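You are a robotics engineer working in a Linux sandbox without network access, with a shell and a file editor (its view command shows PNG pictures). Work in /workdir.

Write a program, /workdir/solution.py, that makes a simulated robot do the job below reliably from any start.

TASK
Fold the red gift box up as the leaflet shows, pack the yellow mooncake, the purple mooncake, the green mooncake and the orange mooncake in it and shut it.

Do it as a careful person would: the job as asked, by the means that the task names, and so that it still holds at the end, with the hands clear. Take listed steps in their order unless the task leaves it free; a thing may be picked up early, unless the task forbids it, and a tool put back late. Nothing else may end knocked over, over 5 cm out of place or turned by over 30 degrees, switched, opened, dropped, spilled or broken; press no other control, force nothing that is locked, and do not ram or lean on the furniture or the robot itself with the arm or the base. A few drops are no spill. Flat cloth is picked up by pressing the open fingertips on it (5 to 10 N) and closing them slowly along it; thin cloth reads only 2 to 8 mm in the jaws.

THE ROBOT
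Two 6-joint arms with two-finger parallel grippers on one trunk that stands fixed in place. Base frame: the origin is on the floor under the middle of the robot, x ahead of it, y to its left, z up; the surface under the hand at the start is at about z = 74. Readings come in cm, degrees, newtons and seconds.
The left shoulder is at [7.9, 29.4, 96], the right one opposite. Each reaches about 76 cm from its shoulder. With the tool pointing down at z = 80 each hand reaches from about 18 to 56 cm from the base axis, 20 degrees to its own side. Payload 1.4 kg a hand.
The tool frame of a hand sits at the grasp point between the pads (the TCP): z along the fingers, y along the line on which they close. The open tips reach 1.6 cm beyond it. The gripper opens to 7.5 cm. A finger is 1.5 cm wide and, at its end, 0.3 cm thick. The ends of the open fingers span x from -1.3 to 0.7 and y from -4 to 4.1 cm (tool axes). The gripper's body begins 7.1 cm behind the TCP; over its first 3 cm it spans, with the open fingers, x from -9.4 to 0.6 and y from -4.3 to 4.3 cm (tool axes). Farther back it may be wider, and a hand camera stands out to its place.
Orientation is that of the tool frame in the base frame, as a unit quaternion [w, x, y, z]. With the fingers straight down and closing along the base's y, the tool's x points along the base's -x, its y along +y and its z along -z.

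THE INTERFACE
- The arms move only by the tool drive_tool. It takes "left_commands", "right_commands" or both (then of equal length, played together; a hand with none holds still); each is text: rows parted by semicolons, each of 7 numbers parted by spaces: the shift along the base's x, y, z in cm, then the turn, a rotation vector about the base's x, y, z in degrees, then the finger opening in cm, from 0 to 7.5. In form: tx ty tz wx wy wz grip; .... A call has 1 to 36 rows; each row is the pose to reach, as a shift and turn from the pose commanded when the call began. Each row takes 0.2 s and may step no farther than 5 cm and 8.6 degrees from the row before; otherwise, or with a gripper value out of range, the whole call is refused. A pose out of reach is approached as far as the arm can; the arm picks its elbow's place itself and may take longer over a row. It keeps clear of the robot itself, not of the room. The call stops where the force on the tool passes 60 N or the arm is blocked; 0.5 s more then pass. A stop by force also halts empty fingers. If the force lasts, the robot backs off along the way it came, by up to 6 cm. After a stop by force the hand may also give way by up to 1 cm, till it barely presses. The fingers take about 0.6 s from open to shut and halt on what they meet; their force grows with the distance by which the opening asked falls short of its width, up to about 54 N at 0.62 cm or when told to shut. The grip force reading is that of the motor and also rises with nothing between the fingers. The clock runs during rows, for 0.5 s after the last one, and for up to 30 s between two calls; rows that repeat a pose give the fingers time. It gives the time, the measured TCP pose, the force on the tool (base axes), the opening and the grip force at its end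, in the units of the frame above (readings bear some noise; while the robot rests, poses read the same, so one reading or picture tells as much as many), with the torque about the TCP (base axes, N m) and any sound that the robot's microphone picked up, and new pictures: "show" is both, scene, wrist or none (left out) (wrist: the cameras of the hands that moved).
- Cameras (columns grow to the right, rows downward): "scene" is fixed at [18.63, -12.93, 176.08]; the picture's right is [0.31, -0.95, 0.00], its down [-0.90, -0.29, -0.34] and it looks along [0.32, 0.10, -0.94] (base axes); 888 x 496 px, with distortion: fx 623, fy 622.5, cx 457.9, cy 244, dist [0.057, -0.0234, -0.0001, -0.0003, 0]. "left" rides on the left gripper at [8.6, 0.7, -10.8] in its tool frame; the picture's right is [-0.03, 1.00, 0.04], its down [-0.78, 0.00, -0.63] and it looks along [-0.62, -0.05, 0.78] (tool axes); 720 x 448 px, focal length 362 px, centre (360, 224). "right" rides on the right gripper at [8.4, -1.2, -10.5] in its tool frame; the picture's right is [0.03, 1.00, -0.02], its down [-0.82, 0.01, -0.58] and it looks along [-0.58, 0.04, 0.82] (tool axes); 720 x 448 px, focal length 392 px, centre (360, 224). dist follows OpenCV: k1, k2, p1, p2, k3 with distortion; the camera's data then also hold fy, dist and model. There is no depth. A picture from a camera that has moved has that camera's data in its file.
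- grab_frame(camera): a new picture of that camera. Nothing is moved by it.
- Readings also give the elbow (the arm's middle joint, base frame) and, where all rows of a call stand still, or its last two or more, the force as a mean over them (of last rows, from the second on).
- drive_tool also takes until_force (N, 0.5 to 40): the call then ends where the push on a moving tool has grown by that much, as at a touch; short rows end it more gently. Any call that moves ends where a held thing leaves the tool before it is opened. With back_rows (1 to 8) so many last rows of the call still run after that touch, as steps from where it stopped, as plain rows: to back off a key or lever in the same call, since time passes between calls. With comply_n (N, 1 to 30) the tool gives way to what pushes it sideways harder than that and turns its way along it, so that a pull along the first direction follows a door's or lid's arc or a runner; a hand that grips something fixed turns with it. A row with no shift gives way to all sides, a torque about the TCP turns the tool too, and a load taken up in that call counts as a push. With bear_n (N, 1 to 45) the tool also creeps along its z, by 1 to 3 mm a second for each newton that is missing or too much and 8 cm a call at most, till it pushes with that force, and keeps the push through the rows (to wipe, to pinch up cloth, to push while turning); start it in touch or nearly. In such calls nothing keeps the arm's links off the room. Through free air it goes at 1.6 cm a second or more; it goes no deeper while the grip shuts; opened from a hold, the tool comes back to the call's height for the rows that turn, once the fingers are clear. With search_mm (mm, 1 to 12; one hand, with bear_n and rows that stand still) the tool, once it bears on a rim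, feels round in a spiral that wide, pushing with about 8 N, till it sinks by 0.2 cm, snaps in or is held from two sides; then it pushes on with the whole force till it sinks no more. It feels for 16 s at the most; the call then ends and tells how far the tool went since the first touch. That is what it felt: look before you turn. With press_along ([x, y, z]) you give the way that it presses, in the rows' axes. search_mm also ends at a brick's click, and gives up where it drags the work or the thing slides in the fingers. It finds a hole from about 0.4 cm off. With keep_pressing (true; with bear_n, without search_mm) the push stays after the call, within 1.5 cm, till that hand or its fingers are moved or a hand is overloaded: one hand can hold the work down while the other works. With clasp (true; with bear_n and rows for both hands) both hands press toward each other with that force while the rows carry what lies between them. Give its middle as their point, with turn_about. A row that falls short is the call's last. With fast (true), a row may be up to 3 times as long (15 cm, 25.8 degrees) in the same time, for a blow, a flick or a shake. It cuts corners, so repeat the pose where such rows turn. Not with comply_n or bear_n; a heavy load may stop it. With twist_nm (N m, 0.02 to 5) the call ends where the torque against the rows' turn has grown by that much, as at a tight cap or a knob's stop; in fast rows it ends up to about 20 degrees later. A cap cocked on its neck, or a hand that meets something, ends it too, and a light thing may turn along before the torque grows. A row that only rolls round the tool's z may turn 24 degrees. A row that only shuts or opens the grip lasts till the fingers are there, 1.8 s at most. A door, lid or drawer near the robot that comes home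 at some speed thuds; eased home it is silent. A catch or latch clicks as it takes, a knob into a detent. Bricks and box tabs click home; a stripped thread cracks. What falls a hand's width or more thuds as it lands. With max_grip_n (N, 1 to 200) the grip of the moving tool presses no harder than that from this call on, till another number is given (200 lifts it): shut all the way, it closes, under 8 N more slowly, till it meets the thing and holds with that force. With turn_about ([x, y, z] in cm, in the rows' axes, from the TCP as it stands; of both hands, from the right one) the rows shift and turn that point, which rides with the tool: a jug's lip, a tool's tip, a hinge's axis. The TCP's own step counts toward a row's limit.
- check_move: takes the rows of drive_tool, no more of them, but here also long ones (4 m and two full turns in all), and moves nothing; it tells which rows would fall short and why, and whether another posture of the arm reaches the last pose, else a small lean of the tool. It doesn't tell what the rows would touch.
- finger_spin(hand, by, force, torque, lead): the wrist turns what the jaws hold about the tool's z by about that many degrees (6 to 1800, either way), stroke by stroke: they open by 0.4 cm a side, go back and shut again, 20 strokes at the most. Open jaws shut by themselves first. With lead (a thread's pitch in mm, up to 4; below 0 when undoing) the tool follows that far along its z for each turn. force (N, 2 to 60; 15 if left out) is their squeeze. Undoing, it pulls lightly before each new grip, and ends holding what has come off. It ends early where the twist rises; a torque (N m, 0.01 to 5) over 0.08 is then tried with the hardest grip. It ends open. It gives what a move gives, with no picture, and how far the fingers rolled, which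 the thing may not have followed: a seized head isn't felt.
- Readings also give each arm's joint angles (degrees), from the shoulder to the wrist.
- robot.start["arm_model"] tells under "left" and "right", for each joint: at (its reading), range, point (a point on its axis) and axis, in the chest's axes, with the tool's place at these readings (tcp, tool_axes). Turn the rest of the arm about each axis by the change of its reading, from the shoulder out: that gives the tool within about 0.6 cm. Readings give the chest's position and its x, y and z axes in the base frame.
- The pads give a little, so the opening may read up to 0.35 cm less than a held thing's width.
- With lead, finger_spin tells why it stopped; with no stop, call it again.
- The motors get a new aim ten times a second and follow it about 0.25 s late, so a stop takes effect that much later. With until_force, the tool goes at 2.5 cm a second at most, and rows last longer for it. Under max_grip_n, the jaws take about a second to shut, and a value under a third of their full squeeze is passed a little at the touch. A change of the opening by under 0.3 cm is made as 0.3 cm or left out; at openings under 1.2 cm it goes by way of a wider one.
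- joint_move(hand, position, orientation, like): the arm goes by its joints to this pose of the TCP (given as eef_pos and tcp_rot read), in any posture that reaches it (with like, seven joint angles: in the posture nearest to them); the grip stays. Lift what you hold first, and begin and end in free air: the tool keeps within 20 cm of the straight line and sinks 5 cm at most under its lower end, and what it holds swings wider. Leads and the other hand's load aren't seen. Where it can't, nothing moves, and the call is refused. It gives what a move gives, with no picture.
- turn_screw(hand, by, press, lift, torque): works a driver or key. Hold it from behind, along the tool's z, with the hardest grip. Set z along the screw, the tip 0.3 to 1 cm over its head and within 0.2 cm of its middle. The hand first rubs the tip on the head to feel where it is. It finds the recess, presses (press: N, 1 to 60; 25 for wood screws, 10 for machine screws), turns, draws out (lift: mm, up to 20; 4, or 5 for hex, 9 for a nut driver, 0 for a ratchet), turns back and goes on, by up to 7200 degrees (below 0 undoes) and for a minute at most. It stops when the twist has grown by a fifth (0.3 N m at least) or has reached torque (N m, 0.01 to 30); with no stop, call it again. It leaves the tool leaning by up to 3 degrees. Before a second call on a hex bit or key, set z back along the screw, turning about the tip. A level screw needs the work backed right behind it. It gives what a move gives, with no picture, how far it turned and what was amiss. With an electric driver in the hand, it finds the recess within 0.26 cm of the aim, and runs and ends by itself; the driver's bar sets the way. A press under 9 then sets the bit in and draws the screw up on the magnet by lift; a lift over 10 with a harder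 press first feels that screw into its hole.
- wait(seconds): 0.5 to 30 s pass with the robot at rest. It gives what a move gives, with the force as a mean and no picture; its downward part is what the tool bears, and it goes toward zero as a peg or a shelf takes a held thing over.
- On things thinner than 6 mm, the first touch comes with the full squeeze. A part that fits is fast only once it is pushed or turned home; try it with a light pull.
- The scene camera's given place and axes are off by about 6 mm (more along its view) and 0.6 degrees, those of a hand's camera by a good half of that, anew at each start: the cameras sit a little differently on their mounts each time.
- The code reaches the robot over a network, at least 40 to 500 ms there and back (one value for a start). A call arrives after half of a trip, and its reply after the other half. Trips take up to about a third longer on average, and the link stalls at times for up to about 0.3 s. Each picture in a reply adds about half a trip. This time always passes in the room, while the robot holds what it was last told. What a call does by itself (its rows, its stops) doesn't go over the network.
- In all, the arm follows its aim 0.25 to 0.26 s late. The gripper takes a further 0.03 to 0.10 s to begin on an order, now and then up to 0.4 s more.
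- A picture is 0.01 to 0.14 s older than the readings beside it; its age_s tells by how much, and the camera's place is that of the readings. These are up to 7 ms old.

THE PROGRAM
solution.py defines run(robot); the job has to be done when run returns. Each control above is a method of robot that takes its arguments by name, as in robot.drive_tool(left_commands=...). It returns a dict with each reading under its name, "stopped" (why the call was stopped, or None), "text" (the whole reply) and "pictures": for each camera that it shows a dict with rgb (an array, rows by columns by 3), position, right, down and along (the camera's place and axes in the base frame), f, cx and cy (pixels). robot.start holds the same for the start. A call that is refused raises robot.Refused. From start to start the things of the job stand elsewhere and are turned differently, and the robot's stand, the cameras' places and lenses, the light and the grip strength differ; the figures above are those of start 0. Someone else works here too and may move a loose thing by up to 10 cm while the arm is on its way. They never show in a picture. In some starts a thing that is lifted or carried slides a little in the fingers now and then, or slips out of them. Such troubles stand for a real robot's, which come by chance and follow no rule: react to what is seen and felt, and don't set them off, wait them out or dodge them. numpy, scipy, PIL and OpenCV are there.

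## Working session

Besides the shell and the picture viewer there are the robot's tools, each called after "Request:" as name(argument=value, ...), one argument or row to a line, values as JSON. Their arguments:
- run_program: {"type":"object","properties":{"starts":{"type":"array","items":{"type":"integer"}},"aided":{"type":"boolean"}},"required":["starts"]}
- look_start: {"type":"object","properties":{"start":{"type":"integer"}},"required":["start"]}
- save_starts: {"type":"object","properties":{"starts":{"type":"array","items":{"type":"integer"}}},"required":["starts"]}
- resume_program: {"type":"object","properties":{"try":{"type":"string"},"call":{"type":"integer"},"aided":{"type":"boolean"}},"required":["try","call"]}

Start 0 reads:
t: 0.0
left_eef_pos: [33.98, 19.79, 97.68]
left_tcp_rot: [-0.002, 0.004, 1.0, -0.003]
left_wrist_force: [-0.7, -0.2, -0.3]
left_torque: [0.03, -0.01, -0.02]
left_width: 7.49
left_gripper_force: 0.0
left_joint angles: [17.4, 14.9, 0.0, 88.4, 76.7, 89.6, 16.8]
left_elbow: [14.4, 27.39, 121.5]
right_eef_pos: [26.4, -5.47, 95.07]
right_tcp_rot: [-0.005, -0.008, 1.0, 0.003]
right_wrist_force: [-0.1, 0.4, 1.0]
right_torque: [-0.01, -0.01, 0.01]
right_width: 7.49
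right_gripper_force: 0.0
right_joint angles: [44.5, 17.3, 0.0, 91.4, 71.4, 89.3, 43.6]
right_elbow: [12.99, -23.11, 121.21]
chest position: [-0.0, -0.0, 96.01]
chest axes: [[1.0, 0.0003, 0.0], [-0.0003, 1.0, 0.0], [0.0, 0.0, 1.0]]
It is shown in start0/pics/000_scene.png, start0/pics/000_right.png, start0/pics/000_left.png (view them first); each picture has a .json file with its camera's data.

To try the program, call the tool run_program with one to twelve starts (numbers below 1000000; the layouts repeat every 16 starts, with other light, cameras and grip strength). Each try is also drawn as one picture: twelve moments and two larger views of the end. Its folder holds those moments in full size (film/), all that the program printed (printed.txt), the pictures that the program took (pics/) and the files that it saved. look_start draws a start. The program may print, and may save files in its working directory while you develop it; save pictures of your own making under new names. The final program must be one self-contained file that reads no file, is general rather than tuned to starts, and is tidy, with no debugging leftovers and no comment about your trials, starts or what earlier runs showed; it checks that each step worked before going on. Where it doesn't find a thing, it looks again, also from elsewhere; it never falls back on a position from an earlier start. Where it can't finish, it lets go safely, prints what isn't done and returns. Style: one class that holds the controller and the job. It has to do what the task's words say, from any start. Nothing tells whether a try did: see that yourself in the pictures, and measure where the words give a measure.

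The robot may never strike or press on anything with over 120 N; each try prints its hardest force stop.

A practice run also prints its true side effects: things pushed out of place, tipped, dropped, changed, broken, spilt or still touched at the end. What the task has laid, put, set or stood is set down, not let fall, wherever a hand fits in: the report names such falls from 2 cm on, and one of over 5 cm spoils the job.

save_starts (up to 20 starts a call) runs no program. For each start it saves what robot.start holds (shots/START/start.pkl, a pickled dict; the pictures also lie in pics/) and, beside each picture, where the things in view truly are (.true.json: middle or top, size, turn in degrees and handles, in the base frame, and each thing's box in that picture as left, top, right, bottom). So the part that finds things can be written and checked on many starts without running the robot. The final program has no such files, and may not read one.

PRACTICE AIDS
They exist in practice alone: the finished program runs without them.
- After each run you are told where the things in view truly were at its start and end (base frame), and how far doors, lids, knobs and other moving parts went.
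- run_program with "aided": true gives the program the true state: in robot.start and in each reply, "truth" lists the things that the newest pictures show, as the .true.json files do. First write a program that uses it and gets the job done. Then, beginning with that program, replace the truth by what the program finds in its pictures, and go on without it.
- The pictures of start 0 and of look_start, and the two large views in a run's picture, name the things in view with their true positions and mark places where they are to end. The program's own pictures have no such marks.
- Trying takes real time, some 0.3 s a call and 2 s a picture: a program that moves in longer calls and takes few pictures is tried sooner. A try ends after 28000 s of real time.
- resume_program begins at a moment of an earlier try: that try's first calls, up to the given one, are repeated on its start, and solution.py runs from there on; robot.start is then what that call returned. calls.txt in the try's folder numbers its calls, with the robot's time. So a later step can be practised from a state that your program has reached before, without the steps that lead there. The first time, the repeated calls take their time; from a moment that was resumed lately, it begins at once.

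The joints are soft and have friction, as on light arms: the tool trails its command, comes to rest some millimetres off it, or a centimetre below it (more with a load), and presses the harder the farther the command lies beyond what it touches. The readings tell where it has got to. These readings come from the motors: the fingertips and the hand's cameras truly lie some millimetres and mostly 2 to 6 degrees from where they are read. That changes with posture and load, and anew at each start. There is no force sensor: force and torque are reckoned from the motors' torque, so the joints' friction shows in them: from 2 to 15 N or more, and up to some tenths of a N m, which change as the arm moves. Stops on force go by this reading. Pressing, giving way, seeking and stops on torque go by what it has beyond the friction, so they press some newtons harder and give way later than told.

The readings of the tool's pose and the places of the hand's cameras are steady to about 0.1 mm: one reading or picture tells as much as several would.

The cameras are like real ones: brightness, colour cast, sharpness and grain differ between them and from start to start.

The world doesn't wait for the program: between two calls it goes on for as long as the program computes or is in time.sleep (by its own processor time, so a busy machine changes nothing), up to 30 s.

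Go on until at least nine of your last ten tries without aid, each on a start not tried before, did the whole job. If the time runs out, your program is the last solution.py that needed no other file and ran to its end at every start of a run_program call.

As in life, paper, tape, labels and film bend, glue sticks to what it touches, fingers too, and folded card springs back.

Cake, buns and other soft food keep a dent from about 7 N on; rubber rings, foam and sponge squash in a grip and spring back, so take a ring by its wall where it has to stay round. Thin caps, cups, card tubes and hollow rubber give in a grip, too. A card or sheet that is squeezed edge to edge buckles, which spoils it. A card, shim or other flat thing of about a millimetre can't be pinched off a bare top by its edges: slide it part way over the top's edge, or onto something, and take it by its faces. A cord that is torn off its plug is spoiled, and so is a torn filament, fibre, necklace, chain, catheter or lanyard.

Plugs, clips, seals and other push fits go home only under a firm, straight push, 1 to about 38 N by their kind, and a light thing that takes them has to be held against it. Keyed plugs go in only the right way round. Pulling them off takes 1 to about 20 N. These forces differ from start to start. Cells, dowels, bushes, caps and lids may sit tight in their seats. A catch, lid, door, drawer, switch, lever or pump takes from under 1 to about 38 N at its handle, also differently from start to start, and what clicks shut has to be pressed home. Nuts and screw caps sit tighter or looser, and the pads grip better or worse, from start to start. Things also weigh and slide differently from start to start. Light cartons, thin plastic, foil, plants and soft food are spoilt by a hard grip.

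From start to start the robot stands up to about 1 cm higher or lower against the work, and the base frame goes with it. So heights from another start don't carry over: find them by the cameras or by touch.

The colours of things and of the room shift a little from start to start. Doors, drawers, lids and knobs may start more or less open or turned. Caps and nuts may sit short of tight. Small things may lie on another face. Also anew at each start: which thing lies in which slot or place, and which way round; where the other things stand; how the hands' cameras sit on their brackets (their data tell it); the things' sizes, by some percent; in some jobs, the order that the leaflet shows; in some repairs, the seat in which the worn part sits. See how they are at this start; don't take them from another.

```bash
cd /workdir; ls -laR . | head -50; cat start0/pics/*.json; nproc; free -g; python3 -c "import cv2,scipy,numpy;print(cv2.__version__,scipy.__version__,numpy.__version__)"; pip list 2>/dev/null
```

```text
.:
total 16
drwxr-xr-x  4 agent agent 4096 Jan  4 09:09 .
drwxr-xr-x 22 root  root  4096 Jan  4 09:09 ..
drwxr-xr-x  2 agent agent 4096 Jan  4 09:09 pics
drwxr-xr-x  3 agent agent 4096 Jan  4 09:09 start0

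./pics:
total 8
drwxr-xr-x 2 agent agent 4096 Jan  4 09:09 .
drwxr-xr-x 4 agent agent 4096 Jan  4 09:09 ..

./start0:
total 12
drwxr-xr-x 3 agent agent 4096 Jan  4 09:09 .
drwxr-xr-x 4 agent agent 4096 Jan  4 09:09 ..
drwxr-xr-x 2 agent agent 4096 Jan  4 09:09 pics

./start0/pics:
total 1420
drwxr-xr-x 2 agent agent   4096 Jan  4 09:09 .
drwxr-xr-x 3 agent agent   4096 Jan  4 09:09 ..
-rw-r--r-- 1 agent agent    196 Jan  1  1970 000_left.json
-rw-r--r-- 1 agent agent 367382 Jan  1  1970 000_left.png
-rw-r--r-- 1 agent agent    194 Jan  1  1970 000_right.json
-rw-r--r-- 1 agent agent 434086 Jan  1  1970 000_right.png
-rw-r--r-- 1 agent agent    274 Jan  1  1970 000_scene.json
-rw-r--r-- 1 agent agent 629253 Jan  1  1970 000_scene.png
{"position": [25.55, 20.68, 108.48], "right": [0.0392, 0.998, -0.0487], "down": [0.7821, -0.0004, 0.6233], "along": [0.622, -0.0625, -0.7805], "f": 361.6, "cx": 360.0, "cy": 224.0, "age_s": 0.029}{"position": [18.16, -6.91, 105.65], "right": [-0.0463, 0.9985, 0.0301], "down": [0.8219, 0.0209, 0.5693], "along": [0.5677, 0.051, -0.8216], "f": 391.7, "cx": 360.0, "cy": 224.0, "age_s": 0.04}{"position": [18.63, -12.93, 176.08], "right": [0.3093, -0.951, 0.0], "down": [-0.8958, -0.2913, -0.3357], "along": [0.3193, 0.1038, -0.942], "f": 623.0, "cx": 457.9, "cy": 244.0, "fy": 622.5, "dist": [0.057, -0.0234, -0.0001, -0.0003, 0], "model": "radial", "age_s": 0.046}2
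               total        used        free      shared  buff/cache   available
Mem:               3           0           3           0           0           3
Swap:              0           0           0
4.12.0 1.16.1 2.3.5
```

View /workdir/start0/pics/000_scene.png

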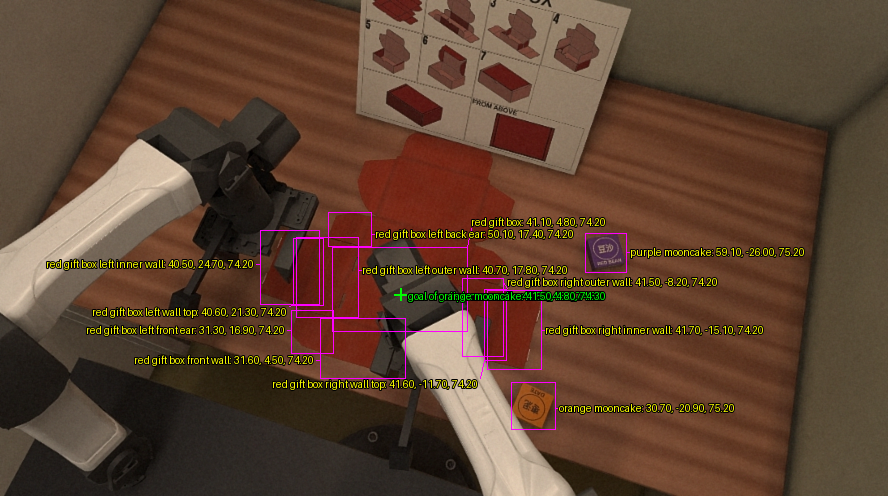

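View /workdir/start0/pics/000_right.png

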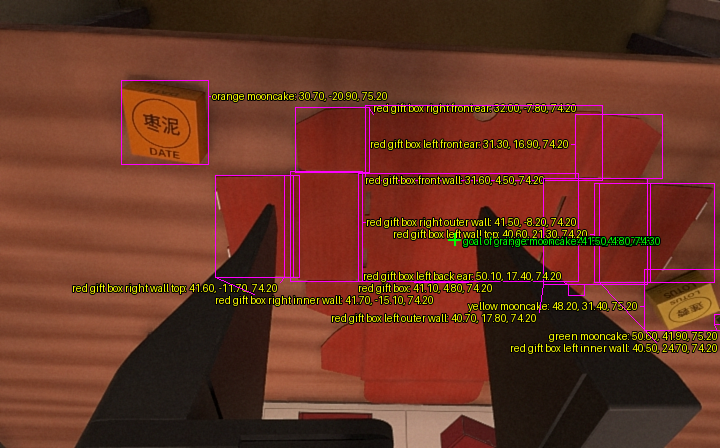

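View /workdir/start0/pics/000_left.png

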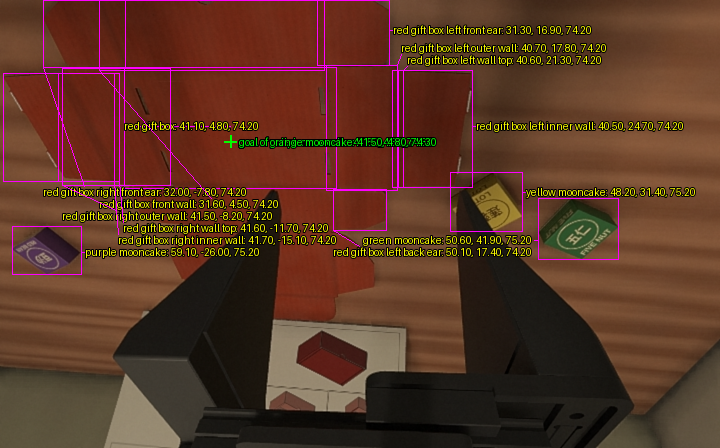

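Request:
save_starts(
  starts=[0,1,2,3,4,5,6,7],
)

```text
shots/0: start.pkl, pics/000_scene.true.json, pics/000_right.true.json, pics/000_left.true.json
shots/1: start.pkl, pics/000_scene.true.json, pics/000_right.true.json, pics/000_left.true.json
shots/2: start.pkl, pics/000_scene.true.json, pics/000_right.true.json, pics/000_left.true.json
shots/3: start.pkl, pics/000_scene.true.json, pics/000_right.true.json, pics/000_left.true.json
shots/4: start.pkl, pics/000_scene.true.json, pics/000_right.true.json, pics/000_left.true.json
shots/5: start.pkl, pics/000_scene.true.json, pics/000_right.true.json, pics/000_left.true.json
shots/6: start.pkl, pics/000_scene.true.json, pics/000_right.true.json, pics/000_left.true.json
shots/7: start.pkl, pics/000_scene.true.json, pics/000_right.true.json, pics/000_left.true.json
```

```bash
cd /workdir; ls -R shots/0; python3 -c "
import json,pickle
for c in ['scene','right','left']:
    d=json.load(open(f'shots/0/pics/000_{c}.true.json'))
    print(c, type(d))
    if isinstance(d,dict):
        for k,v in d.items():
            if isinstance(v,list):
                for e in v: print('  ',e)
            else: print(k,v)
    else:
        for e in d: print('  ',e)
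s=pickle.load(open('shots/0/start.pkl','rb'))
for k,v in s.items():
    if k!='pictures': print(k,':',v)
for c,p in s['pictures'].items(): print(c,{k:v for k,v in p.items() if k!='rgb'})
"
```

```text
shots/0:
pics
start.pkl

shots/0/pics:
000_left.json
000_left.png
000_left.true.json
000_right.json
000_right.png
000_right.true.json
000_scene.json
000_scene.png
000_scene.true.json
scene <class 'dict'>
time_s 0.0
   {'name': 'red gift box', 'centre': [41.1, 4.8, 74.2], 'size': [19.6, 12.8, 0.3], 'yaw': -88.0, 'tilt': 0, 'foot_top_z': [74.0, 74.3], 'box': [332, 247, 467, 331]}
   {'name': 'yellow mooncake', 'centre': [48.2, 31.4, 75.2], 'size': [5.3, 5.3, 2.4], 'yaw': -49.0, 'tilt': 0, 'foot_top_z': [74.0, 76.4]}
   {'name': 'red gift box inside', 'top': [41.5, 4.8, 74.3], 'size': [15.2, 10.1], 'yaw': -88.0}
   {'name': 'purple mooncake', 'centre': [59.1, -26.0, 75.2], 'size': [5.3, 5.3, 2.4], 'yaw': -62.0, 'tilt': 0, 'foot_top_z': [74.0, 76.4], 'box': [585, 233, 626, 272]}
   {'name': 'green mooncake', 'centre': [50.6, 41.9, 75.2], 'size': [5.3, 5.3, 2.4], 'yaw': 158.0, 'tilt': 0, 'foot_top_z': [74.0, 76.4]}
   {'name': 'orange mooncake', 'centre': [30.7, -20.9, 75.2], 'size': [5.3, 5.3, 2.4], 'yaw': 83.0, 'tilt': 0, 'foot_top_z': [74.0, 76.4], 'box': [511, 382, 555, 429]}
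   {'name': 'red gift box right front ear', 'centre': [32.0, -7.8, 74.2], 'handles': [[32.5, -10.1, 74.2]], 'moves': 'turns', 'axis': [-1.0, -0.03, 0.0], 'pivot': [31.7, -5.0, 74.2], 'now': -0.0, 'shut_open': [90.0, 0.0]}
   {'name': 'red gift box front wall', 'centre': [31.6, 4.5, 74.2], 'moves': 'turns', 'axis': [-0.03, 1.0, 0.0], 'pivot': [34.7, 4.6, 74.2], 'now': 0.0, 'shut_open': [90.0, 0.0], 'box': [320, 318, 405, 378]}
   {'name': 'red gift box left front ear', 'centre': [31.3, 16.9, 74.2], 'handles': [[31.6, 19.2, 74.2]], 'moves': 'turns', 'axis': [1.0, 0.03, 0.0], 'pivot': [31.2, 14.0, 74.2], 'now': -0.0, 'shut_open': [90.0, 0.0], 'box': [291, 310, 333, 353]}
   {'name': 'red gift box left wall top', 'centre': [40.6, 21.3, 74.2], 'moves': 'turns', 'axis': [1.0, 0.03, 0.0], 'pivot': [40.6, 20.9, 74.2], 'now': 0.0, 'shut_open': [90.0, 0.0], 'box': [293, 238, 323, 305]}
   {'name': 'red gift box left outer wall', 'centre': [40.7, 17.8, 74.2], 'moves': 'turns', 'axis': [1.0, 0.03, 0.0], 'pivot': [40.8, 14.6, 74.2], 'now': 0.0, 'shut_open': [90.0, 0.0], 'box': [296, 237, 358, 317]}
   {'name': 'red gift box left inner wall', 'centre': [40.5, 24.7, 74.2], 'handles': [[40.4, 27.0, 74.2]], 'moves': 'turns', 'axis': [1.0, 0.03, 0.0], 'pivot': [40.6, 21.6, 74.2], 'now': 0.0, 'shut_open': [90.0, 0.0], 'box': [260, 230, 319, 304]}
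   {'name': 'red gift box right outer wall', 'centre': [41.5, -8.2, 74.2], 'moves': 'turns', 'axis': [-1.0, -0.03, 0.0], 'pivot': [41.4, -5.0, 74.2], 'now': 0.0, 'shut_open': [90.0, 0.0], 'box': [462, 278, 503, 356]}
   {'name': 'red gift box right wall top', 'centre': [41.6, -11.7, 74.2], 'moves': 'turns', 'axis': [-1.0, -0.03, 0.0], 'pivot': [41.6, -11.3, 74.2], 'now': 0.0, 'shut_open': [90.0, 0.0], 'box': [484, 289, 506, 360]}
   {'name': 'red gift box right inner wall', 'centre': [41.7, -15.1, 74.2], 'handles': [[41.7, -17.4, 74.2]], 'moves': 'turns', 'axis': [-1.0, -0.03, 0.0], 'pivot': [41.6, -12.0, 74.2], 'now': 0.0, 'shut_open': [90.0, 0.0], 'box': [487, 290, 541, 369]}
   {'name': 'red gift box left back ear', 'centre': [50.1, 17.4, 74.2], 'handles': [[49.7, 19.8, 74.2]], 'moves': 'turns', 'axis': [1.0, 0.03, 0.0], 'pivot': [50.4, 14.6, 74.2], 'now': 0.0, 'shut_open': [90.0, 0.0], 'box': [328, 212, 371, 246]}
right <class 'dict'>
time_s 0.0
   {'name': 'red gift box', 'centre': [41.1, 4.8, 74.2], 'size': [19.6, 12.8, 0.3], 'yaw': -88.0, 'tilt': 0, 'foot_top_z': [74.0, 74.3], 'box': [358, 173, 578, 281]}
   {'name': 'yellow mooncake', 'centre': [48.2, 31.4, 75.2], 'size': [5.3, 5.3, 2.4], 'yaw': -49.0, 'tilt': 0, 'foot_top_z': [74.0, 76.4], 'box': [644, 269, 720, 330]}
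   {'name': 'red gift box inside', 'top': [41.5, 4.8, 74.3], 'size': [15.2, 10.1], 'yaw': -88.0}
   {'name': 'purple mooncake', 'centre': [59.1, -26.0, 75.2], 'size': [5.3, 5.3, 2.4], 'yaw': -62.0, 'tilt': 0, 'foot_top_z': [74.0, 76.4]}
   {'name': 'green mooncake', 'centre': [50.6, 41.9, 75.2], 'size': [5.3, 5.3, 2.4], 'yaw': 158.0, 'tilt': 0, 'foot_top_z': [74.0, 76.4], 'box': [714, 314, 720, 324]}
   {'name': 'orange mooncake', 'centre': [30.7, -20.9, 75.2], 'size': [5.3, 5.3, 2.4], 'yaw': 83.0, 'tilt': 0, 'foot_top_z': [74.0, 76.4], 'box': [121, 80, 208, 164]}
   {'name': 'red gift box right front ear', 'centre': [32.0, -7.8, 74.2], 'handles': [[32.5, -10.1, 74.2]], 'moves': 'turns', 'axis': [-1.0, -0.03, 0.0], 'pivot': [31.7, -5.0, 74.2], 'now': -0.0, 'shut_open': [90.0, 0.0], 'box': [295, 107, 369, 172]}
   {'name': 'red gift box front wall', 'centre': [31.6, 4.5, 74.2], 'moves': 'turns', 'axis': [-0.03, 1.0, 0.0], 'pivot': [34.7, 4.6, 74.2], 'now': 0.0, 'shut_open': [90.0, 0.0], 'box': [365, 105, 602, 180]}
   {'name': 'red gift box left front ear', 'centre': [31.3, 16.9, 74.2], 'handles': [[31.6, 19.2, 74.2]], 'moves': 'turns', 'axis': [1.0, 0.03, 0.0], 'pivot': [31.2, 14.0, 74.2], 'now': -0.0, 'shut_open': [90.0, 0.0], 'box': [575, 114, 662, 178]}
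   {'name': 'red gift box left wall top', 'centre': [40.6, 21.3, 74.2], 'moves': 'turns', 'axis': [1.0, 0.03, 0.0], 'pivot': [40.6, 20.9, 74.2], 'now': 0.0, 'shut_open': [90.0, 0.0], 'box': [594, 183, 650, 282]}
   {'name': 'red gift box left outer wall', 'centre': [40.7, 17.8, 74.2], 'moves': 'turns', 'axis': [1.0, 0.03, 0.0], 'pivot': [40.8, 14.6, 74.2], 'now': 0.0, 'shut_open': [90.0, 0.0], 'box': [543, 178, 647, 284]}
   {'name': 'red gift box left inner wall', 'centre': [40.5, 24.7, 74.2], 'handles': [[40.4, 27.0, 74.2]], 'moves': 'turns', 'axis': [1.0, 0.03, 0.0], 'pivot': [40.6, 21.6, 74.2], 'now': 0.0, 'shut_open': [90.0, 0.0], 'box': [599, 183, 714, 282]}
   {'name': 'red gift box right outer wall', 'centre': [41.5, -8.2, 74.2], 'moves': 'turns', 'axis': [-1.0, -0.03, 0.0], 'pivot': [41.4, -5.0, 74.2], 'now': 0.0, 'shut_open': [90.0, 0.0], 'box': [290, 171, 362, 281]}
   {'name': 'red gift box right wall top', 'centre': [41.6, -11.7, 74.2], 'moves': 'turns', 'axis': [-1.0, -0.03, 0.0], 'pivot': [41.6, -11.3, 74.2], 'now': 0.0, 'shut_open': [90.0, 0.0], 'box': [284, 175, 299, 277]}
   {'name': 'red gift box right inner wall', 'centre': [41.7, -15.1, 74.2], 'handles': [[41.7, -17.4, 74.2]], 'moves': 'turns', 'axis': [-1.0, -0.03, 0.0], 'pivot': [41.6, -12.0, 74.2], 'now': 0.0, 'shut_open': [90.0, 0.0], 'box': [215, 175, 293, 277]}
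   {'name': 'red gift box left back ear', 'centre': [50.1, 17.4, 74.2], 'handles': [[49.7, 19.8, 74.2]], 'moves': 'turns', 'axis': [1.0, 0.03, 0.0], 'pivot': [50.4, 14.6, 74.2], 'now': 0.0, 'shut_open': [90.0, 0.0], 'box': [568, 284, 584, 295]}
left <class 'dict'>
time_s 0.0
   {'name': 'red gift box', 'centre': [41.1, 4.8, 74.2], 'size': [19.6, 12.8, 0.3], 'yaw': -88.0, 'tilt': 0, 'foot_top_z': [74.0, 74.3], 'box': [124, 67, 336, 188]}
   {'name': 'yellow mooncake', 'centre': [48.2, 31.4, 75.2], 'size': [5.3, 5.3, 2.4], 'yaw': -49.0, 'tilt': 0, 'foot_top_z': [74.0, 76.4], 'box': [450, 172, 522, 231]}
   {'name': 'red gift box inside', 'top': [41.5, 4.8, 74.3], 'size': [15.2, 10.1], 'yaw': -88.0}
   {'name': 'purple mooncake', 'centre': [59.1, -26.0, 75.2], 'size': [5.3, 5.3, 2.4], 'yaw': -62.0, 'tilt': 0, 'foot_top_z': [74.0, 76.4], 'box': [12, 226, 81, 274]}
   {'name': 'green mooncake', 'centre': [50.6, 41.9, 75.2], 'size': [5.3, 5.3, 2.4], 'yaw': 158.0, 'tilt': 0, 'foot_top_z': [74.0, 76.4], 'box': [538, 198, 618, 259]}
   {'name': 'orange mooncake', 'centre': [30.7, -20.9, 75.2], 'size': [5.3, 5.3, 2.4], 'yaw': 83.0, 'tilt': 0, 'foot_top_z': [74.0, 76.4]}
   {'name': 'red gift box right front ear', 'centre': [32.0, -7.8, 74.2], 'handles': [[32.5, -10.1, 74.2]], 'moves': 'turns', 'axis': [-1.0, -0.03, 0.0], 'pivot': [31.7, -5.0, 74.2], 'now': -0.0, 'shut_open': [90.0, 0.0], 'box': [43, 0, 125, 67]}
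   {'name': 'red gift box front wall', 'centre': [31.6, 4.5, 74.2], 'moves': 'turns', 'axis': [-0.03, 1.0, 0.0], 'pivot': [34.7, 4.6, 74.2], 'now': 0.0, 'shut_open': [90.0, 0.0], 'box': [99, 0, 324, 70]}
   {'name': 'red gift box left front ear', 'centre': [31.3, 16.9, 74.2], 'handles': [[31.6, 19.2, 74.2]], 'moves': 'turns', 'axis': [1.0, 0.03, 0.0], 'pivot': [31.2, 14.0, 74.2], 'now': -0.0, 'shut_open': [90.0, 0.0], 'box': [317, 0, 389, 65]}
   {'name': 'red gift box left wall top', 'centre': [40.6, 21.3, 74.2], 'moves': 'turns', 'axis': [1.0, 0.03, 0.0], 'pivot': [40.6, 20.9, 74.2], 'now': 0.0, 'shut_open': [90.0, 0.0], 'box': [392, 70, 403, 187]}
   {'name': 'red gift box left outer wall', 'centre': [40.7, 17.8, 74.2], 'moves': 'turns', 'axis': [1.0, 0.03, 0.0], 'pivot': [40.8, 14.6, 74.2], 'now': 0.0, 'shut_open': [90.0, 0.0], 'box': [326, 65, 397, 190]}
   {'name': 'red gift box left inner wall', 'centre': [40.5, 24.7, 74.2], 'handles': [[40.4, 27.0, 74.2]], 'moves': 'turns', 'axis': [1.0, 0.03, 0.0], 'pivot': [40.6, 21.6, 74.2], 'now': 0.0, 'shut_open': [90.0, 0.0], 'box': [398, 70, 472, 187]}
   {'name': 'red gift box right outer wall', 'centre': [41.5, -8.2, 74.2], 'moves': 'turns', 'axis': [-1.0, -0.03, 0.0], 'pivot': [41.4, -5.0, 74.2], 'now': 0.0, 'shut_open': [90.0, 0.0], 'box': [62, 68, 170, 185]}
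   {'name': 'red gift box right wall top', 'centre': [41.6, -11.7, 74.2], 'moves': 'turns', 'axis': [-1.0, -0.03, 0.0], 'pivot': [41.6, -11.3, 74.2], 'now': 0.0, 'shut_open': [90.0, 0.0], 'box': [58, 73, 119, 181]}
   {'name': 'red gift box right inner wall', 'centre': [41.7, -15.1, 74.2], 'handles': [[41.7, -17.4, 74.2]], 'moves': 'turns', 'axis': [-1.0, -0.03, 0.0], 'pivot': [41.6, -12.0, 74.2], 'now': 0.0, 'shut_open': [90.0, 0.0], 'box': [3, 73, 114, 181]}
   {'name': 'red gift box left back ear', 'centre': [50.1, 17.4, 74.2], 'handles': [[49.7, 19.8, 74.2]], 'moves': 'turns', 'axis': [1.0, 0.03, 0.0], 'pivot': [50.4, 14.6, 74.2], 'now': 0.0, 'shut_open': [90.0, 0.0], 'box': [333, 189, 386, 230]}
stopped : None
text : t: 0.0
left_eef_pos: [33.98, 19.79, 97.68]
left_tcp_rot: [-0.002, 0.004, 1.0, -0.003]
left_wrist_force: [-0.7, -0.2, -0.3]
left_torque: [0.03, -0.01, -0.02]
left_width: 7.49
left_gripper_force: 0.0
left_joint angles: [17.4, 14.9, 0.0, 88.4, 76.7, 89.6, 16.8]
left_elbow: [14.4, 27.39, 121.5]
right_eef_pos: [26.4, -5.47, 95.07]
right_tcp_rot: [-0.005, -0.008, 1.0, 0.003]
right_wrist_force: [-0.1, 0.4, 1.0]
right_torque: [-0.01, -0.01, 0.01]
right_width: 7.49
right_gripper_force: 0.0
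right_joint angles: [44.5, 17.3, 0.0, 91.4, 71.4, 89.3, 43.6]
right_elbow: [12.99, -23.11, 121.21]
chest position: [-0.0, -0.0, 96.01]
chest axes: [[1.0, 0.0003, 0.0], [-0.0003, 1.0, 0.0], [0.0, 0.0, 1.0]]
t : 0.0
left_eef_pos : [33.98, 19.79, 97.68]
left_tcp_rot : [-0.002, 0.004, 1.0, -0.003]
left_wrist_force : [-0.7, -0.2, -0.3]
left_torque : [0.03, -0.01, -0.02]
left_width : 7.49
left_gripper_force : 0.0
left_joint angles : [17.4, 14.9, 0.0, 88.4, 76.7, 89.6, 16.8]
left_elbow : [14.4, 27.39, 121.5]
right_eef_pos : [26.4, -5.47, 95.07]
right_tcp_rot : [-0.005, -0.008, 1.0, 0.003]
right_wrist_force : [-0.1, 0.4, 1.0]
right_torque : [-0.01, -0.01, 0.01]
right_width : 7.49
right_gripper_force : 0.0
right_joint angles : [44.5, 17.3, 0.0, 91.4, 71.4, 89.3, 43.6]
right_elbow : [12.99, -23.11, 121.21]
chest position : [-0.0, -0.0, 96.01]
chest axes : [[1.0, 0.0003, 0.0], [-0.0003, 1.0, 0.0], [0.0, 0.0, 1.0]]
arm_model : {'left': {'at': [17.38, 14.92, 0.0, 88.43, 76.74, 89.61, 16.83], 'range': [[-148.0, 173.0], [-88.0, 118.0], [0.0, 0.0], [2.0, 175.0], [-88.0, 88.0], [2.0, 178.0], [-118.0, 118.0]], 'point': [[6.0, 30.0, -4.09], [7.91, 29.4, 0.0], [7.91, 29.4, 0.0], [14.4, 27.37, 25.51], [38.47, 19.83, 25.69], [42.23, 18.66, 18.28], [38.44, 19.82, 14.76]], 'axis': [[0.0, 0.0, -1.0], [0.2988, 0.9543, 0.0], [0.0, 0.0, 0.0], [0.2988, 0.9543, 0.0], [0.2988, 0.9543, 0.0], [0.9543, -0.2988, -0.0017], [0.0037, 0.0059, 1.0]], 'slides': [False, False, False, False, False, False, False], 'tcp': [34.0, 19.78, 1.67], 'tool_axes': [[-0.9999, 0.0096, 0.0036], [0.0096, 0.9999, -0.006], [-0.0037, -0.0059, -1.0]]}, 'right': {'at': [44.45, 17.27, 0.0, 91.42, 71.4, 89.3, 43.62], 'range': [[-148.0, 173.0], [-88.0, 118.0], [0.0, 0.0], [2.0, 175.0], [-88.0, 88.0], [2.0, 178.0], [-118.0, 118.0]], 'point':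 [[6.0, -30.0, -4.09], [7.43, -28.6, 0.0], [7.43, -28.6, 0.0], [13.02, -23.11, 25.21], [30.96, -5.51, 23.04], [33.77, -2.75, 15.64], [30.92, -5.49, 12.11]], 'axis': [[0.0, 0.0, 1.0], [-0.7003, 0.7138, 0.0], [0.0, 0.0, 0.0], [-0.7003, 0.7138, 0.0], [-0.7003, 0.7138, 0.0], [-0.7138, -0.7003, 0.0016], [-0.0097, 0.0077, -0.9999]], 'slides': [False, False, False, False, False, False, False], 'tcp': [26.39, -5.46, -0.94], 'tool_axes': [[-0.9998, -0.0146, 0.0096], [-0.0145, 0.9999, 0.0078], [-0.0097, 0.0077, -0.9999]]}}
scene {'position': array([ 18.63, -12.93, 176.08]), 'right': array([ 0.3093, -0.951 ,  0.    ]), 'down': array([-0.8958, -0.2913, -0.3357]), 'along': array([ 0.3193,  0.1038, -0.942 ]), 'f': 623.0, 'cx': 457.9, 'cy': 244.0, 'fy': 622.5, 'dist': array([ 0.057 , -0.0234, -0.0001, -0.0003,  0.    ]), 'model': 'radial', 'age_s': 0.046}
right {'position': array([ 18.16,  -6.91, 105.65]), 'right': array([-0.0463,  0.9985,  0.0301]), 'down': array([0.8219, 0.0209, 0.5693]), 'along': array([ 0.5677,  0.051 , -0.8216]), 'f': 391.7, 'cx': 360.0, 'cy': 224.0, 'age_s': 0.04}
left {'position': array([ 25.55,  20.68, 108.48]), 'right': array([ 0.0392,  0.998 , -0.0487]), 'down': array([ 7.821e-01, -4.000e-04,  6.233e-01]), 'along': array([ 0.622 , -0.0625, -0.7805]), 'f': 361.6, 'cx': 360.0, 'cy': 224.0, 'age_s': 0.029}
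```

View /workdir/shots/0/pics/000_scene.png

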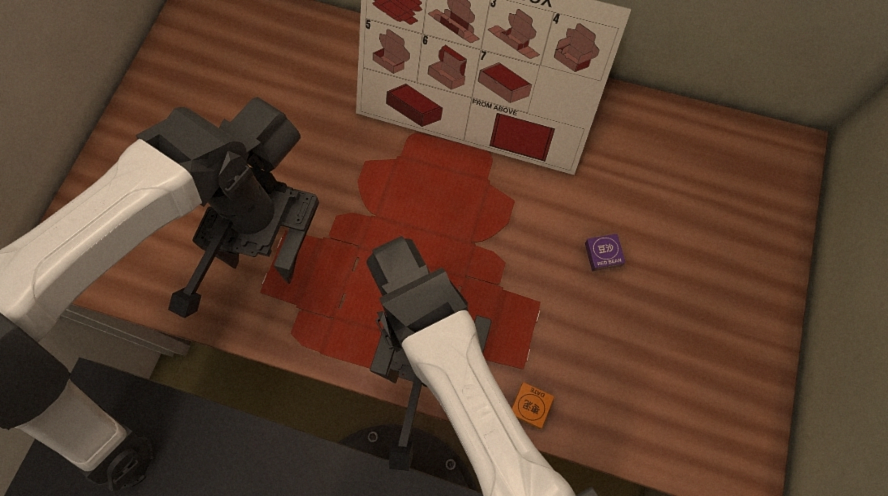

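```bash
cd /workdir; mkdir -p v; python3 -c "
import cv2,numpy as np
ims=[cv2.imread(f'shots/{i}/pics/000_scene.png') for i in range(8)]
m=np.vstack([np.hstack(ims[i:i+2]) for i in range(0,8,2)])
cv2.imwrite('v/m.png',m)
c=ims[0][0:180,345:640]
cv2.imwrite('v/leaf.png',cv2.resize(c,None,fx=5,fy=5,interpolation=cv2.INTER_CUBIC))
"
```

```text
(no output)
```

View /workdir/v/m.png

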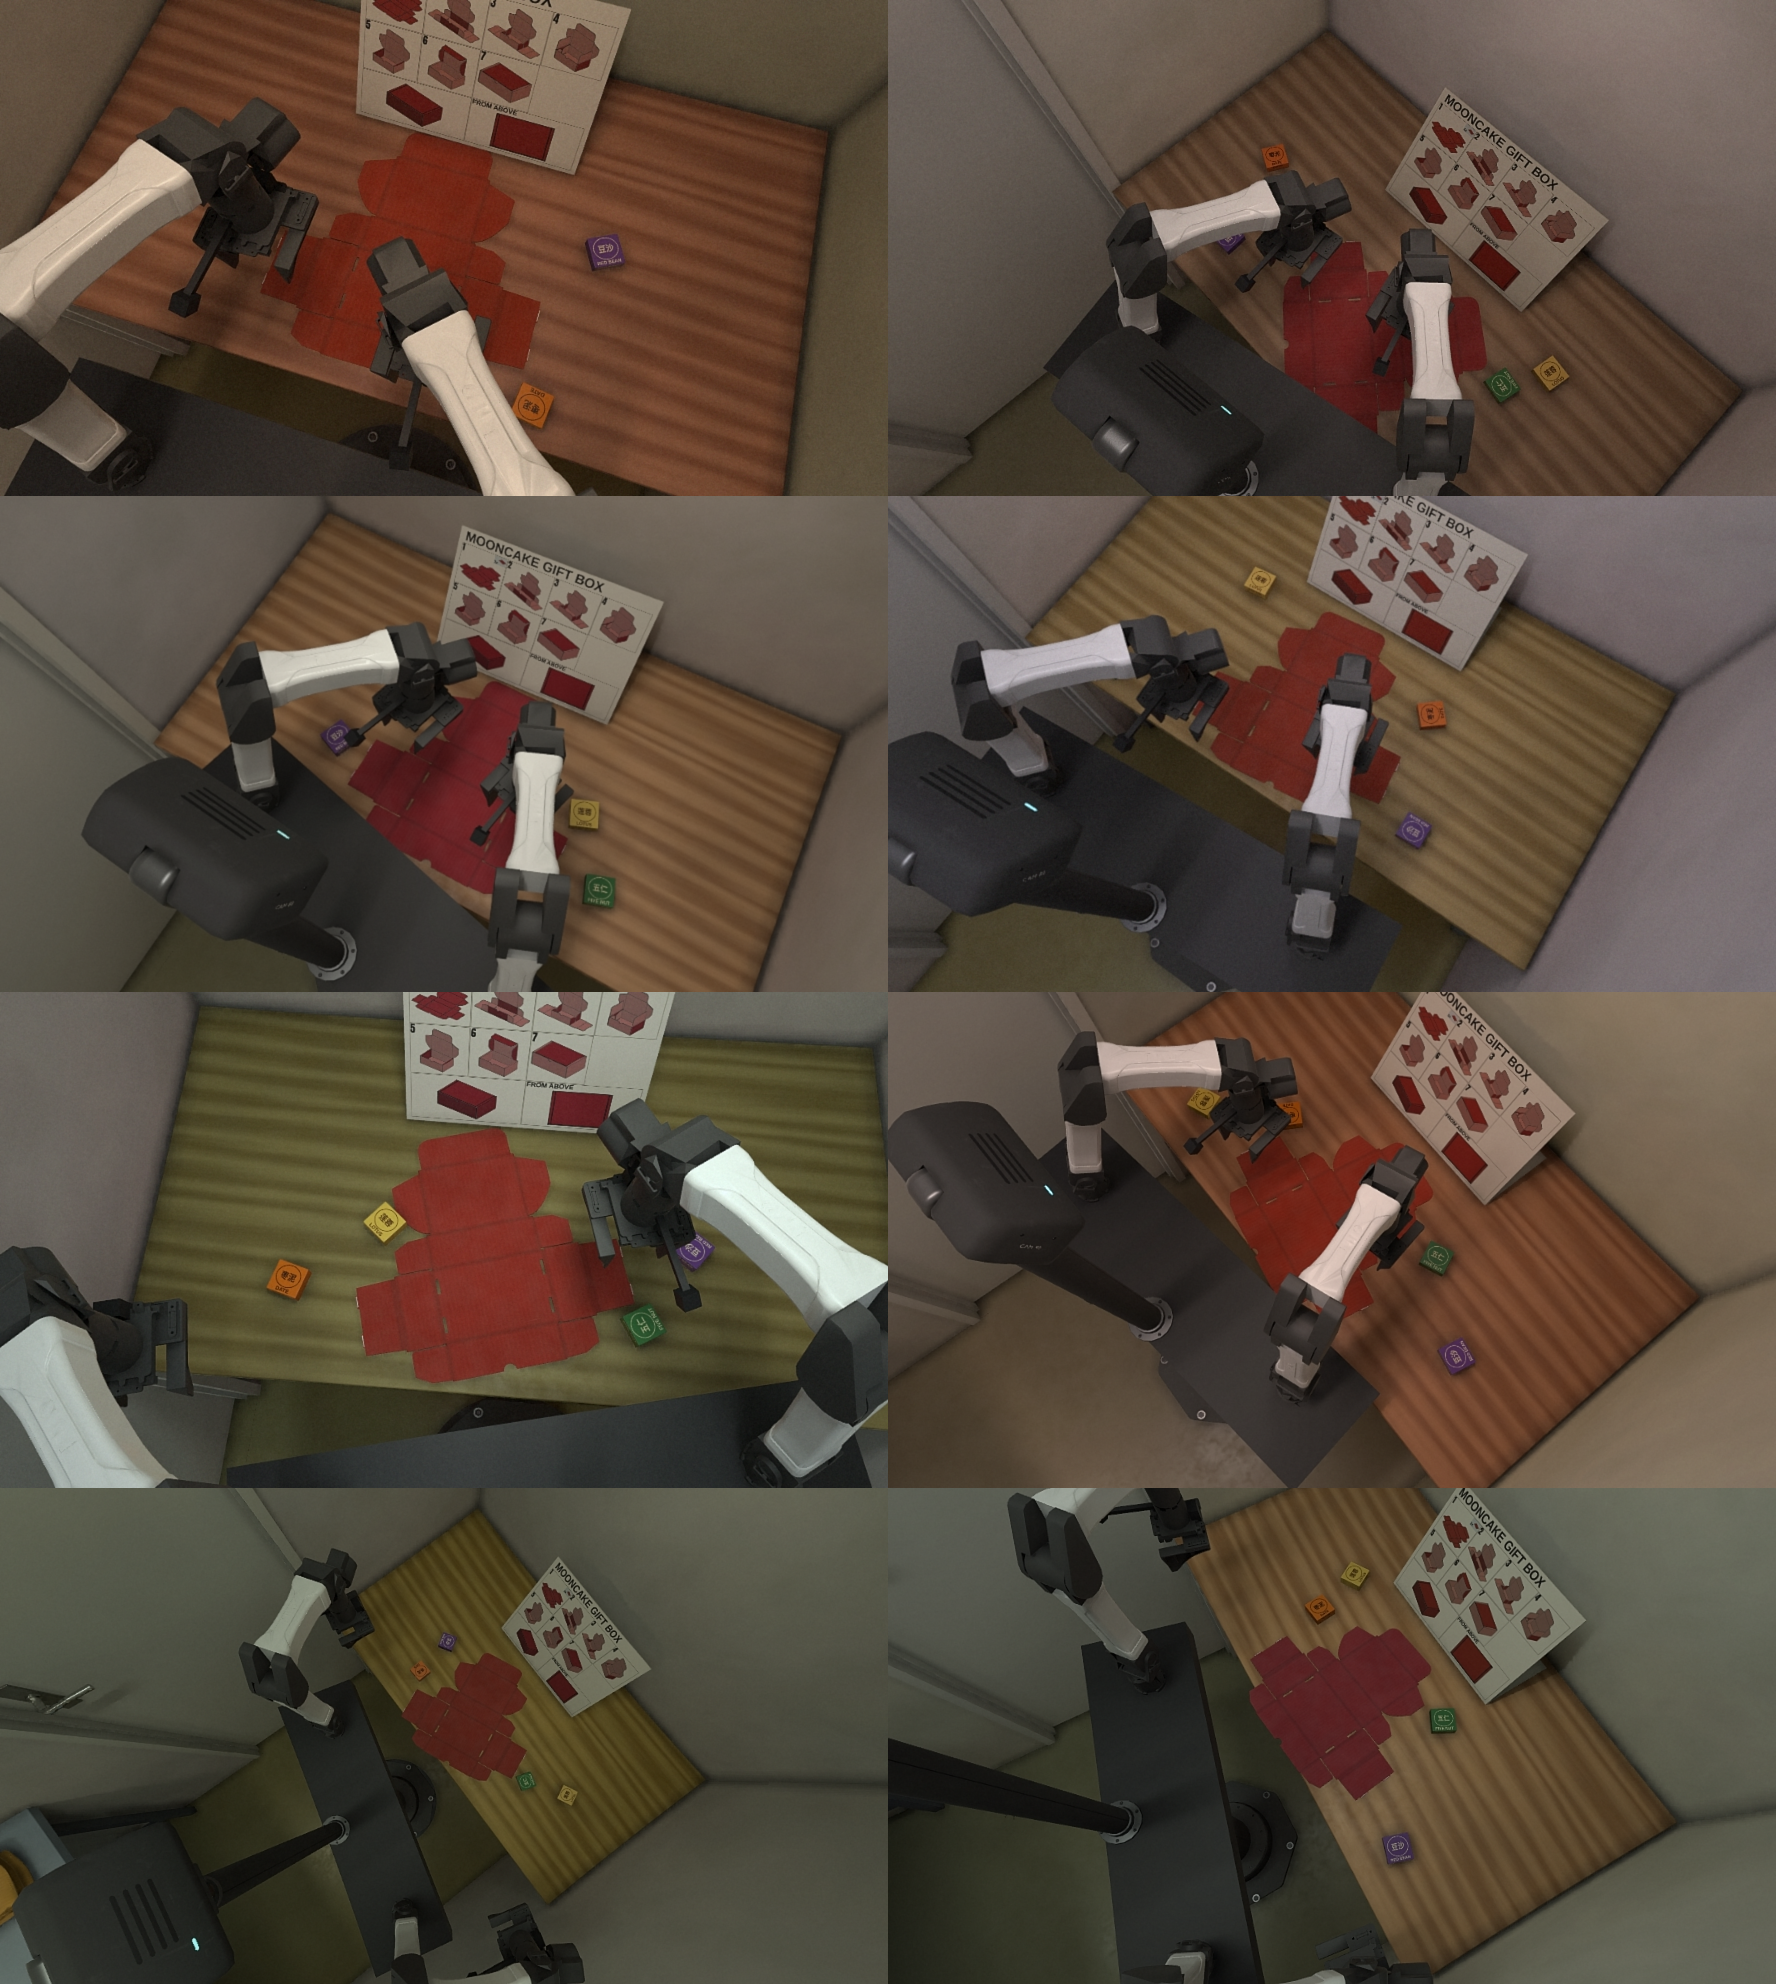

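View /workdir/v/leaf.png

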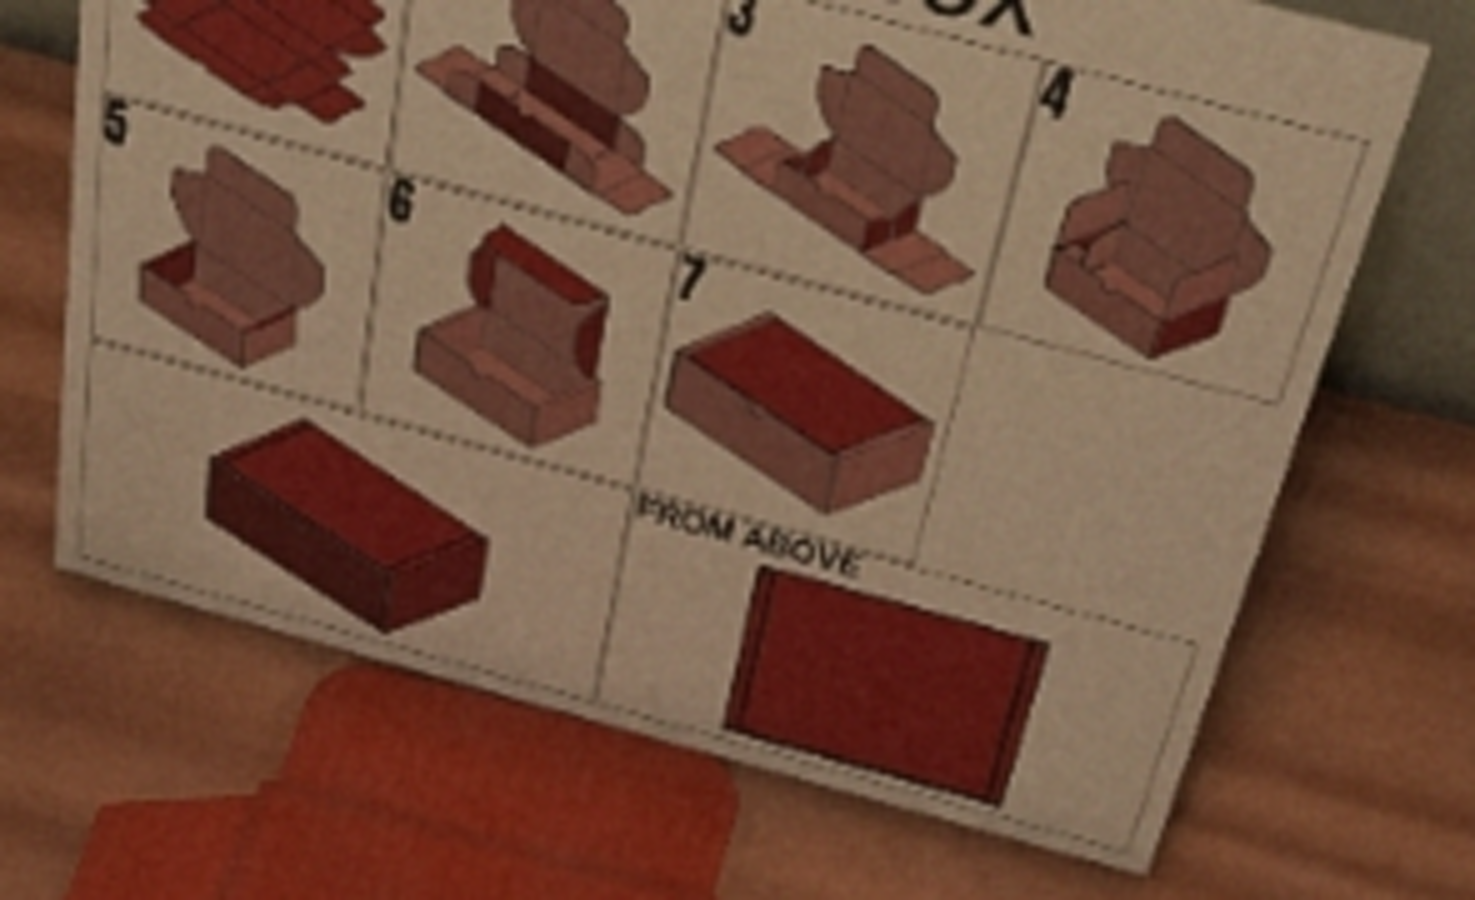

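Request:
save_starts(
  starts=[8,9,10,11,12,13,14,15,16,17,18,19,20,21,22,23],
)

```text
shots/8: start.pkl, pics/000_scene.true.json, pics/000_right.true.json, pics/000_left.true.json
shots/9: start.pkl, pics/000_scene.true.json, pics/000_right.true.json, pics/000_left.true.json
shots/10: start.pkl, pics/000_scene.true.json, pics/000_right.true.json, pics/000_left.true.json
shots/11: start.pkl, pics/000_scene.true.json, pics/000_right.true.json, pics/000_left.true.json
shots/12: start.pkl, pics/000_scene.true.json, pics/000_right.true.json, pics/000_left.true.json
shots/13: start.pkl, pics/000_scene.true.json, pics/000_right.true.json, pics/000_left.true.json
shots/14: start.pkl, pics/000_scene.true.json, pics/000_right.true.json, pics/000_left.true.json
shots/15: start.pkl, pics/000_scene.true.json, pics/000_right.true.json, pics/000_left.true.json
shots/16: start.pkl, pics/000_scene.true.json, pics/000_right.true.json, pics/000_left.true.json
shots/17: start.pkl, pics/000_scene.true.json, pics/000_right.true.json, pics/000_left.true.json
shots/18: start.pkl, pics/000_scene.true.json, pics/000_right.true.json, pics/000_left.true.json
shots/19: start.pkl, pics/000_scene.true.json, pics/000_right.true.json, pics/000_left.true.json
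shots/20: start.pkl, pics/000_scene.true.json, pics/000_right.true.json, pics/000_left.true.json
shots/21: start.pkl, pics/000_scene.true.json, pics/000_right.true.json, pics/000_left.true.json
shots/22: start.pkl, pics/000_scene.true.json, pics/000_right.true.json, pics/000_left.true.json
shots/23: start.pkl, pics/000_scene.true.json, pics/000_right.true.json, pics/000_left.true.json
```

```bash
cd /workdir; python3 -c "
import json,pickle,numpy as np
for i in range(24):
    T={}
    for c in ['scene','right','left']:
        d=json.load(open(f'shots/{i}/pics/000_{c}.true.json'))
        for k,v in d.items():
            if isinstance(v,list):
                for e in v: T[e['name']]=e
    b=T['red gift box']
    s=pickle.load(open(f'shots/{i}/start.pkl','rb'))
    print(i,b['centre'],b['size'],b['yaw'],T['red gift box inside']['size'],[ (T[n+' mooncake']['centre'][:2]) for n in ['yellow','purple','green','orange']],T['green mooncake']['size'], np.round(s['pictures']['scene']['position']),s['pictures']['scene']['f'])
    if i==7:
        T7=T
for k,e in T7.items(): print({a:b for a,b in e.items() if a!='box'})
"
python3 -c "
import cv2,numpy as np
ims=[cv2.imread(f'/workdir/shots/{i}/pics/000_scene.png') for i in range(8,16)]
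m=np.vstack([np.hstack(ims[i:i+2]) for i in range(0,8,2)])
cv2.imwrite('/workdir/v/m.png',m)"
```

```text
0 [41.1, 4.8, 74.2] [19.6, 12.8, 0.3] -88.0 [15.2, 10.1] [[48.2, 31.4], [59.1, -26.0], [50.6, 41.9], [30.7, -20.9]] [5.3, 5.3, 2.4] [ 19. -13. 176.] 623.0
1 [30.5, -1.2, 73.3] [19.6, 12.8, 0.3] -144.0 [15.2, 10.1] [[48.1, -42.2], [36.5, 33.5], [40.3, -34.8], [59.5, 36.4]] [5.4, 5.4, 2.3] [  0. -18. 214.] 659.2
2 [31.3, 3.1, 75.1] [19.6, 12.8, 0.3] -77.0 [15.2, 10.1] [[47.7, -17.3], [26.5, 32.5], [37.4, -28.9], [45.0, 39.2]] [5.7, 5.7, 2.4] [  3. -25. 209.] 665.8
3 [41.1, -5.2, 75.0] [19.6, 12.8, 0.3] -87.0 [15.2, 10.1] [[69.1, 21.0], [35.0, -37.3], [35.6, 38.4], [59.6, -29.0]] [5.6, 5.6, 2.5] [  5. -33. 212.] 642.0
4 [37.2, 1.9, 73.3] [19.6, 12.8, 0.3] -87.0 [15.2, 10.1] [[52.5, 18.7], [40.0, -32.6], [28.5, -21.5], [44.8, 35.9]] [5.3, 5.3, 2.4] [ 15.  10. 178.] 624.6
5 [32.4, -5.8, 75.0] [19.6, 12.8, 0.3] -108.0 [15.2, 10.1] [[38.5, 33.1], [34.0, -49.9], [47.4, -32.9], [50.1, 15.8]] [5.8, 5.8, 2.4] [  5. -42. 211.] 622.9
6 [45.2, 13.5, 73.2] [19.6, 12.8, 0.3] -53.0 [15.2, 10.1] [[69.6, -20.7], [53.0, 46.9], [58.6, -10.8], [39.5, 40.7]] [5.3, 5.3, 2.2] [ 33.   2. 189.] 324.0
7 [41.7, 15.5, 75.0] [19.6, 12.8, 0.3] -70.0 [15.2, 10.1] [[61.6, 51.1], [50.2, -21.0], [70.4, 4.7], [49.6, 43.8]] [5.8, 5.8, 2.3] [ 37. -24. 183.] 458.0Traceback (most recent call last):
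  File "<string>", line 12, in <module>
    print(i,b['centre'],b['size'],b['yaw'],T['red gift box inside']['size'],[ (T[n+' mooncake']['centre'][:2]) for n in ['yellow','purple','green','orange']],T['green mooncake']['size'], np.round(s['pictures']['scene']['position']),s['pictures']['scene']['f'])
                                                                               ~^^^^^^^^^^^^^^^
KeyError: 'purple mooncake'
```

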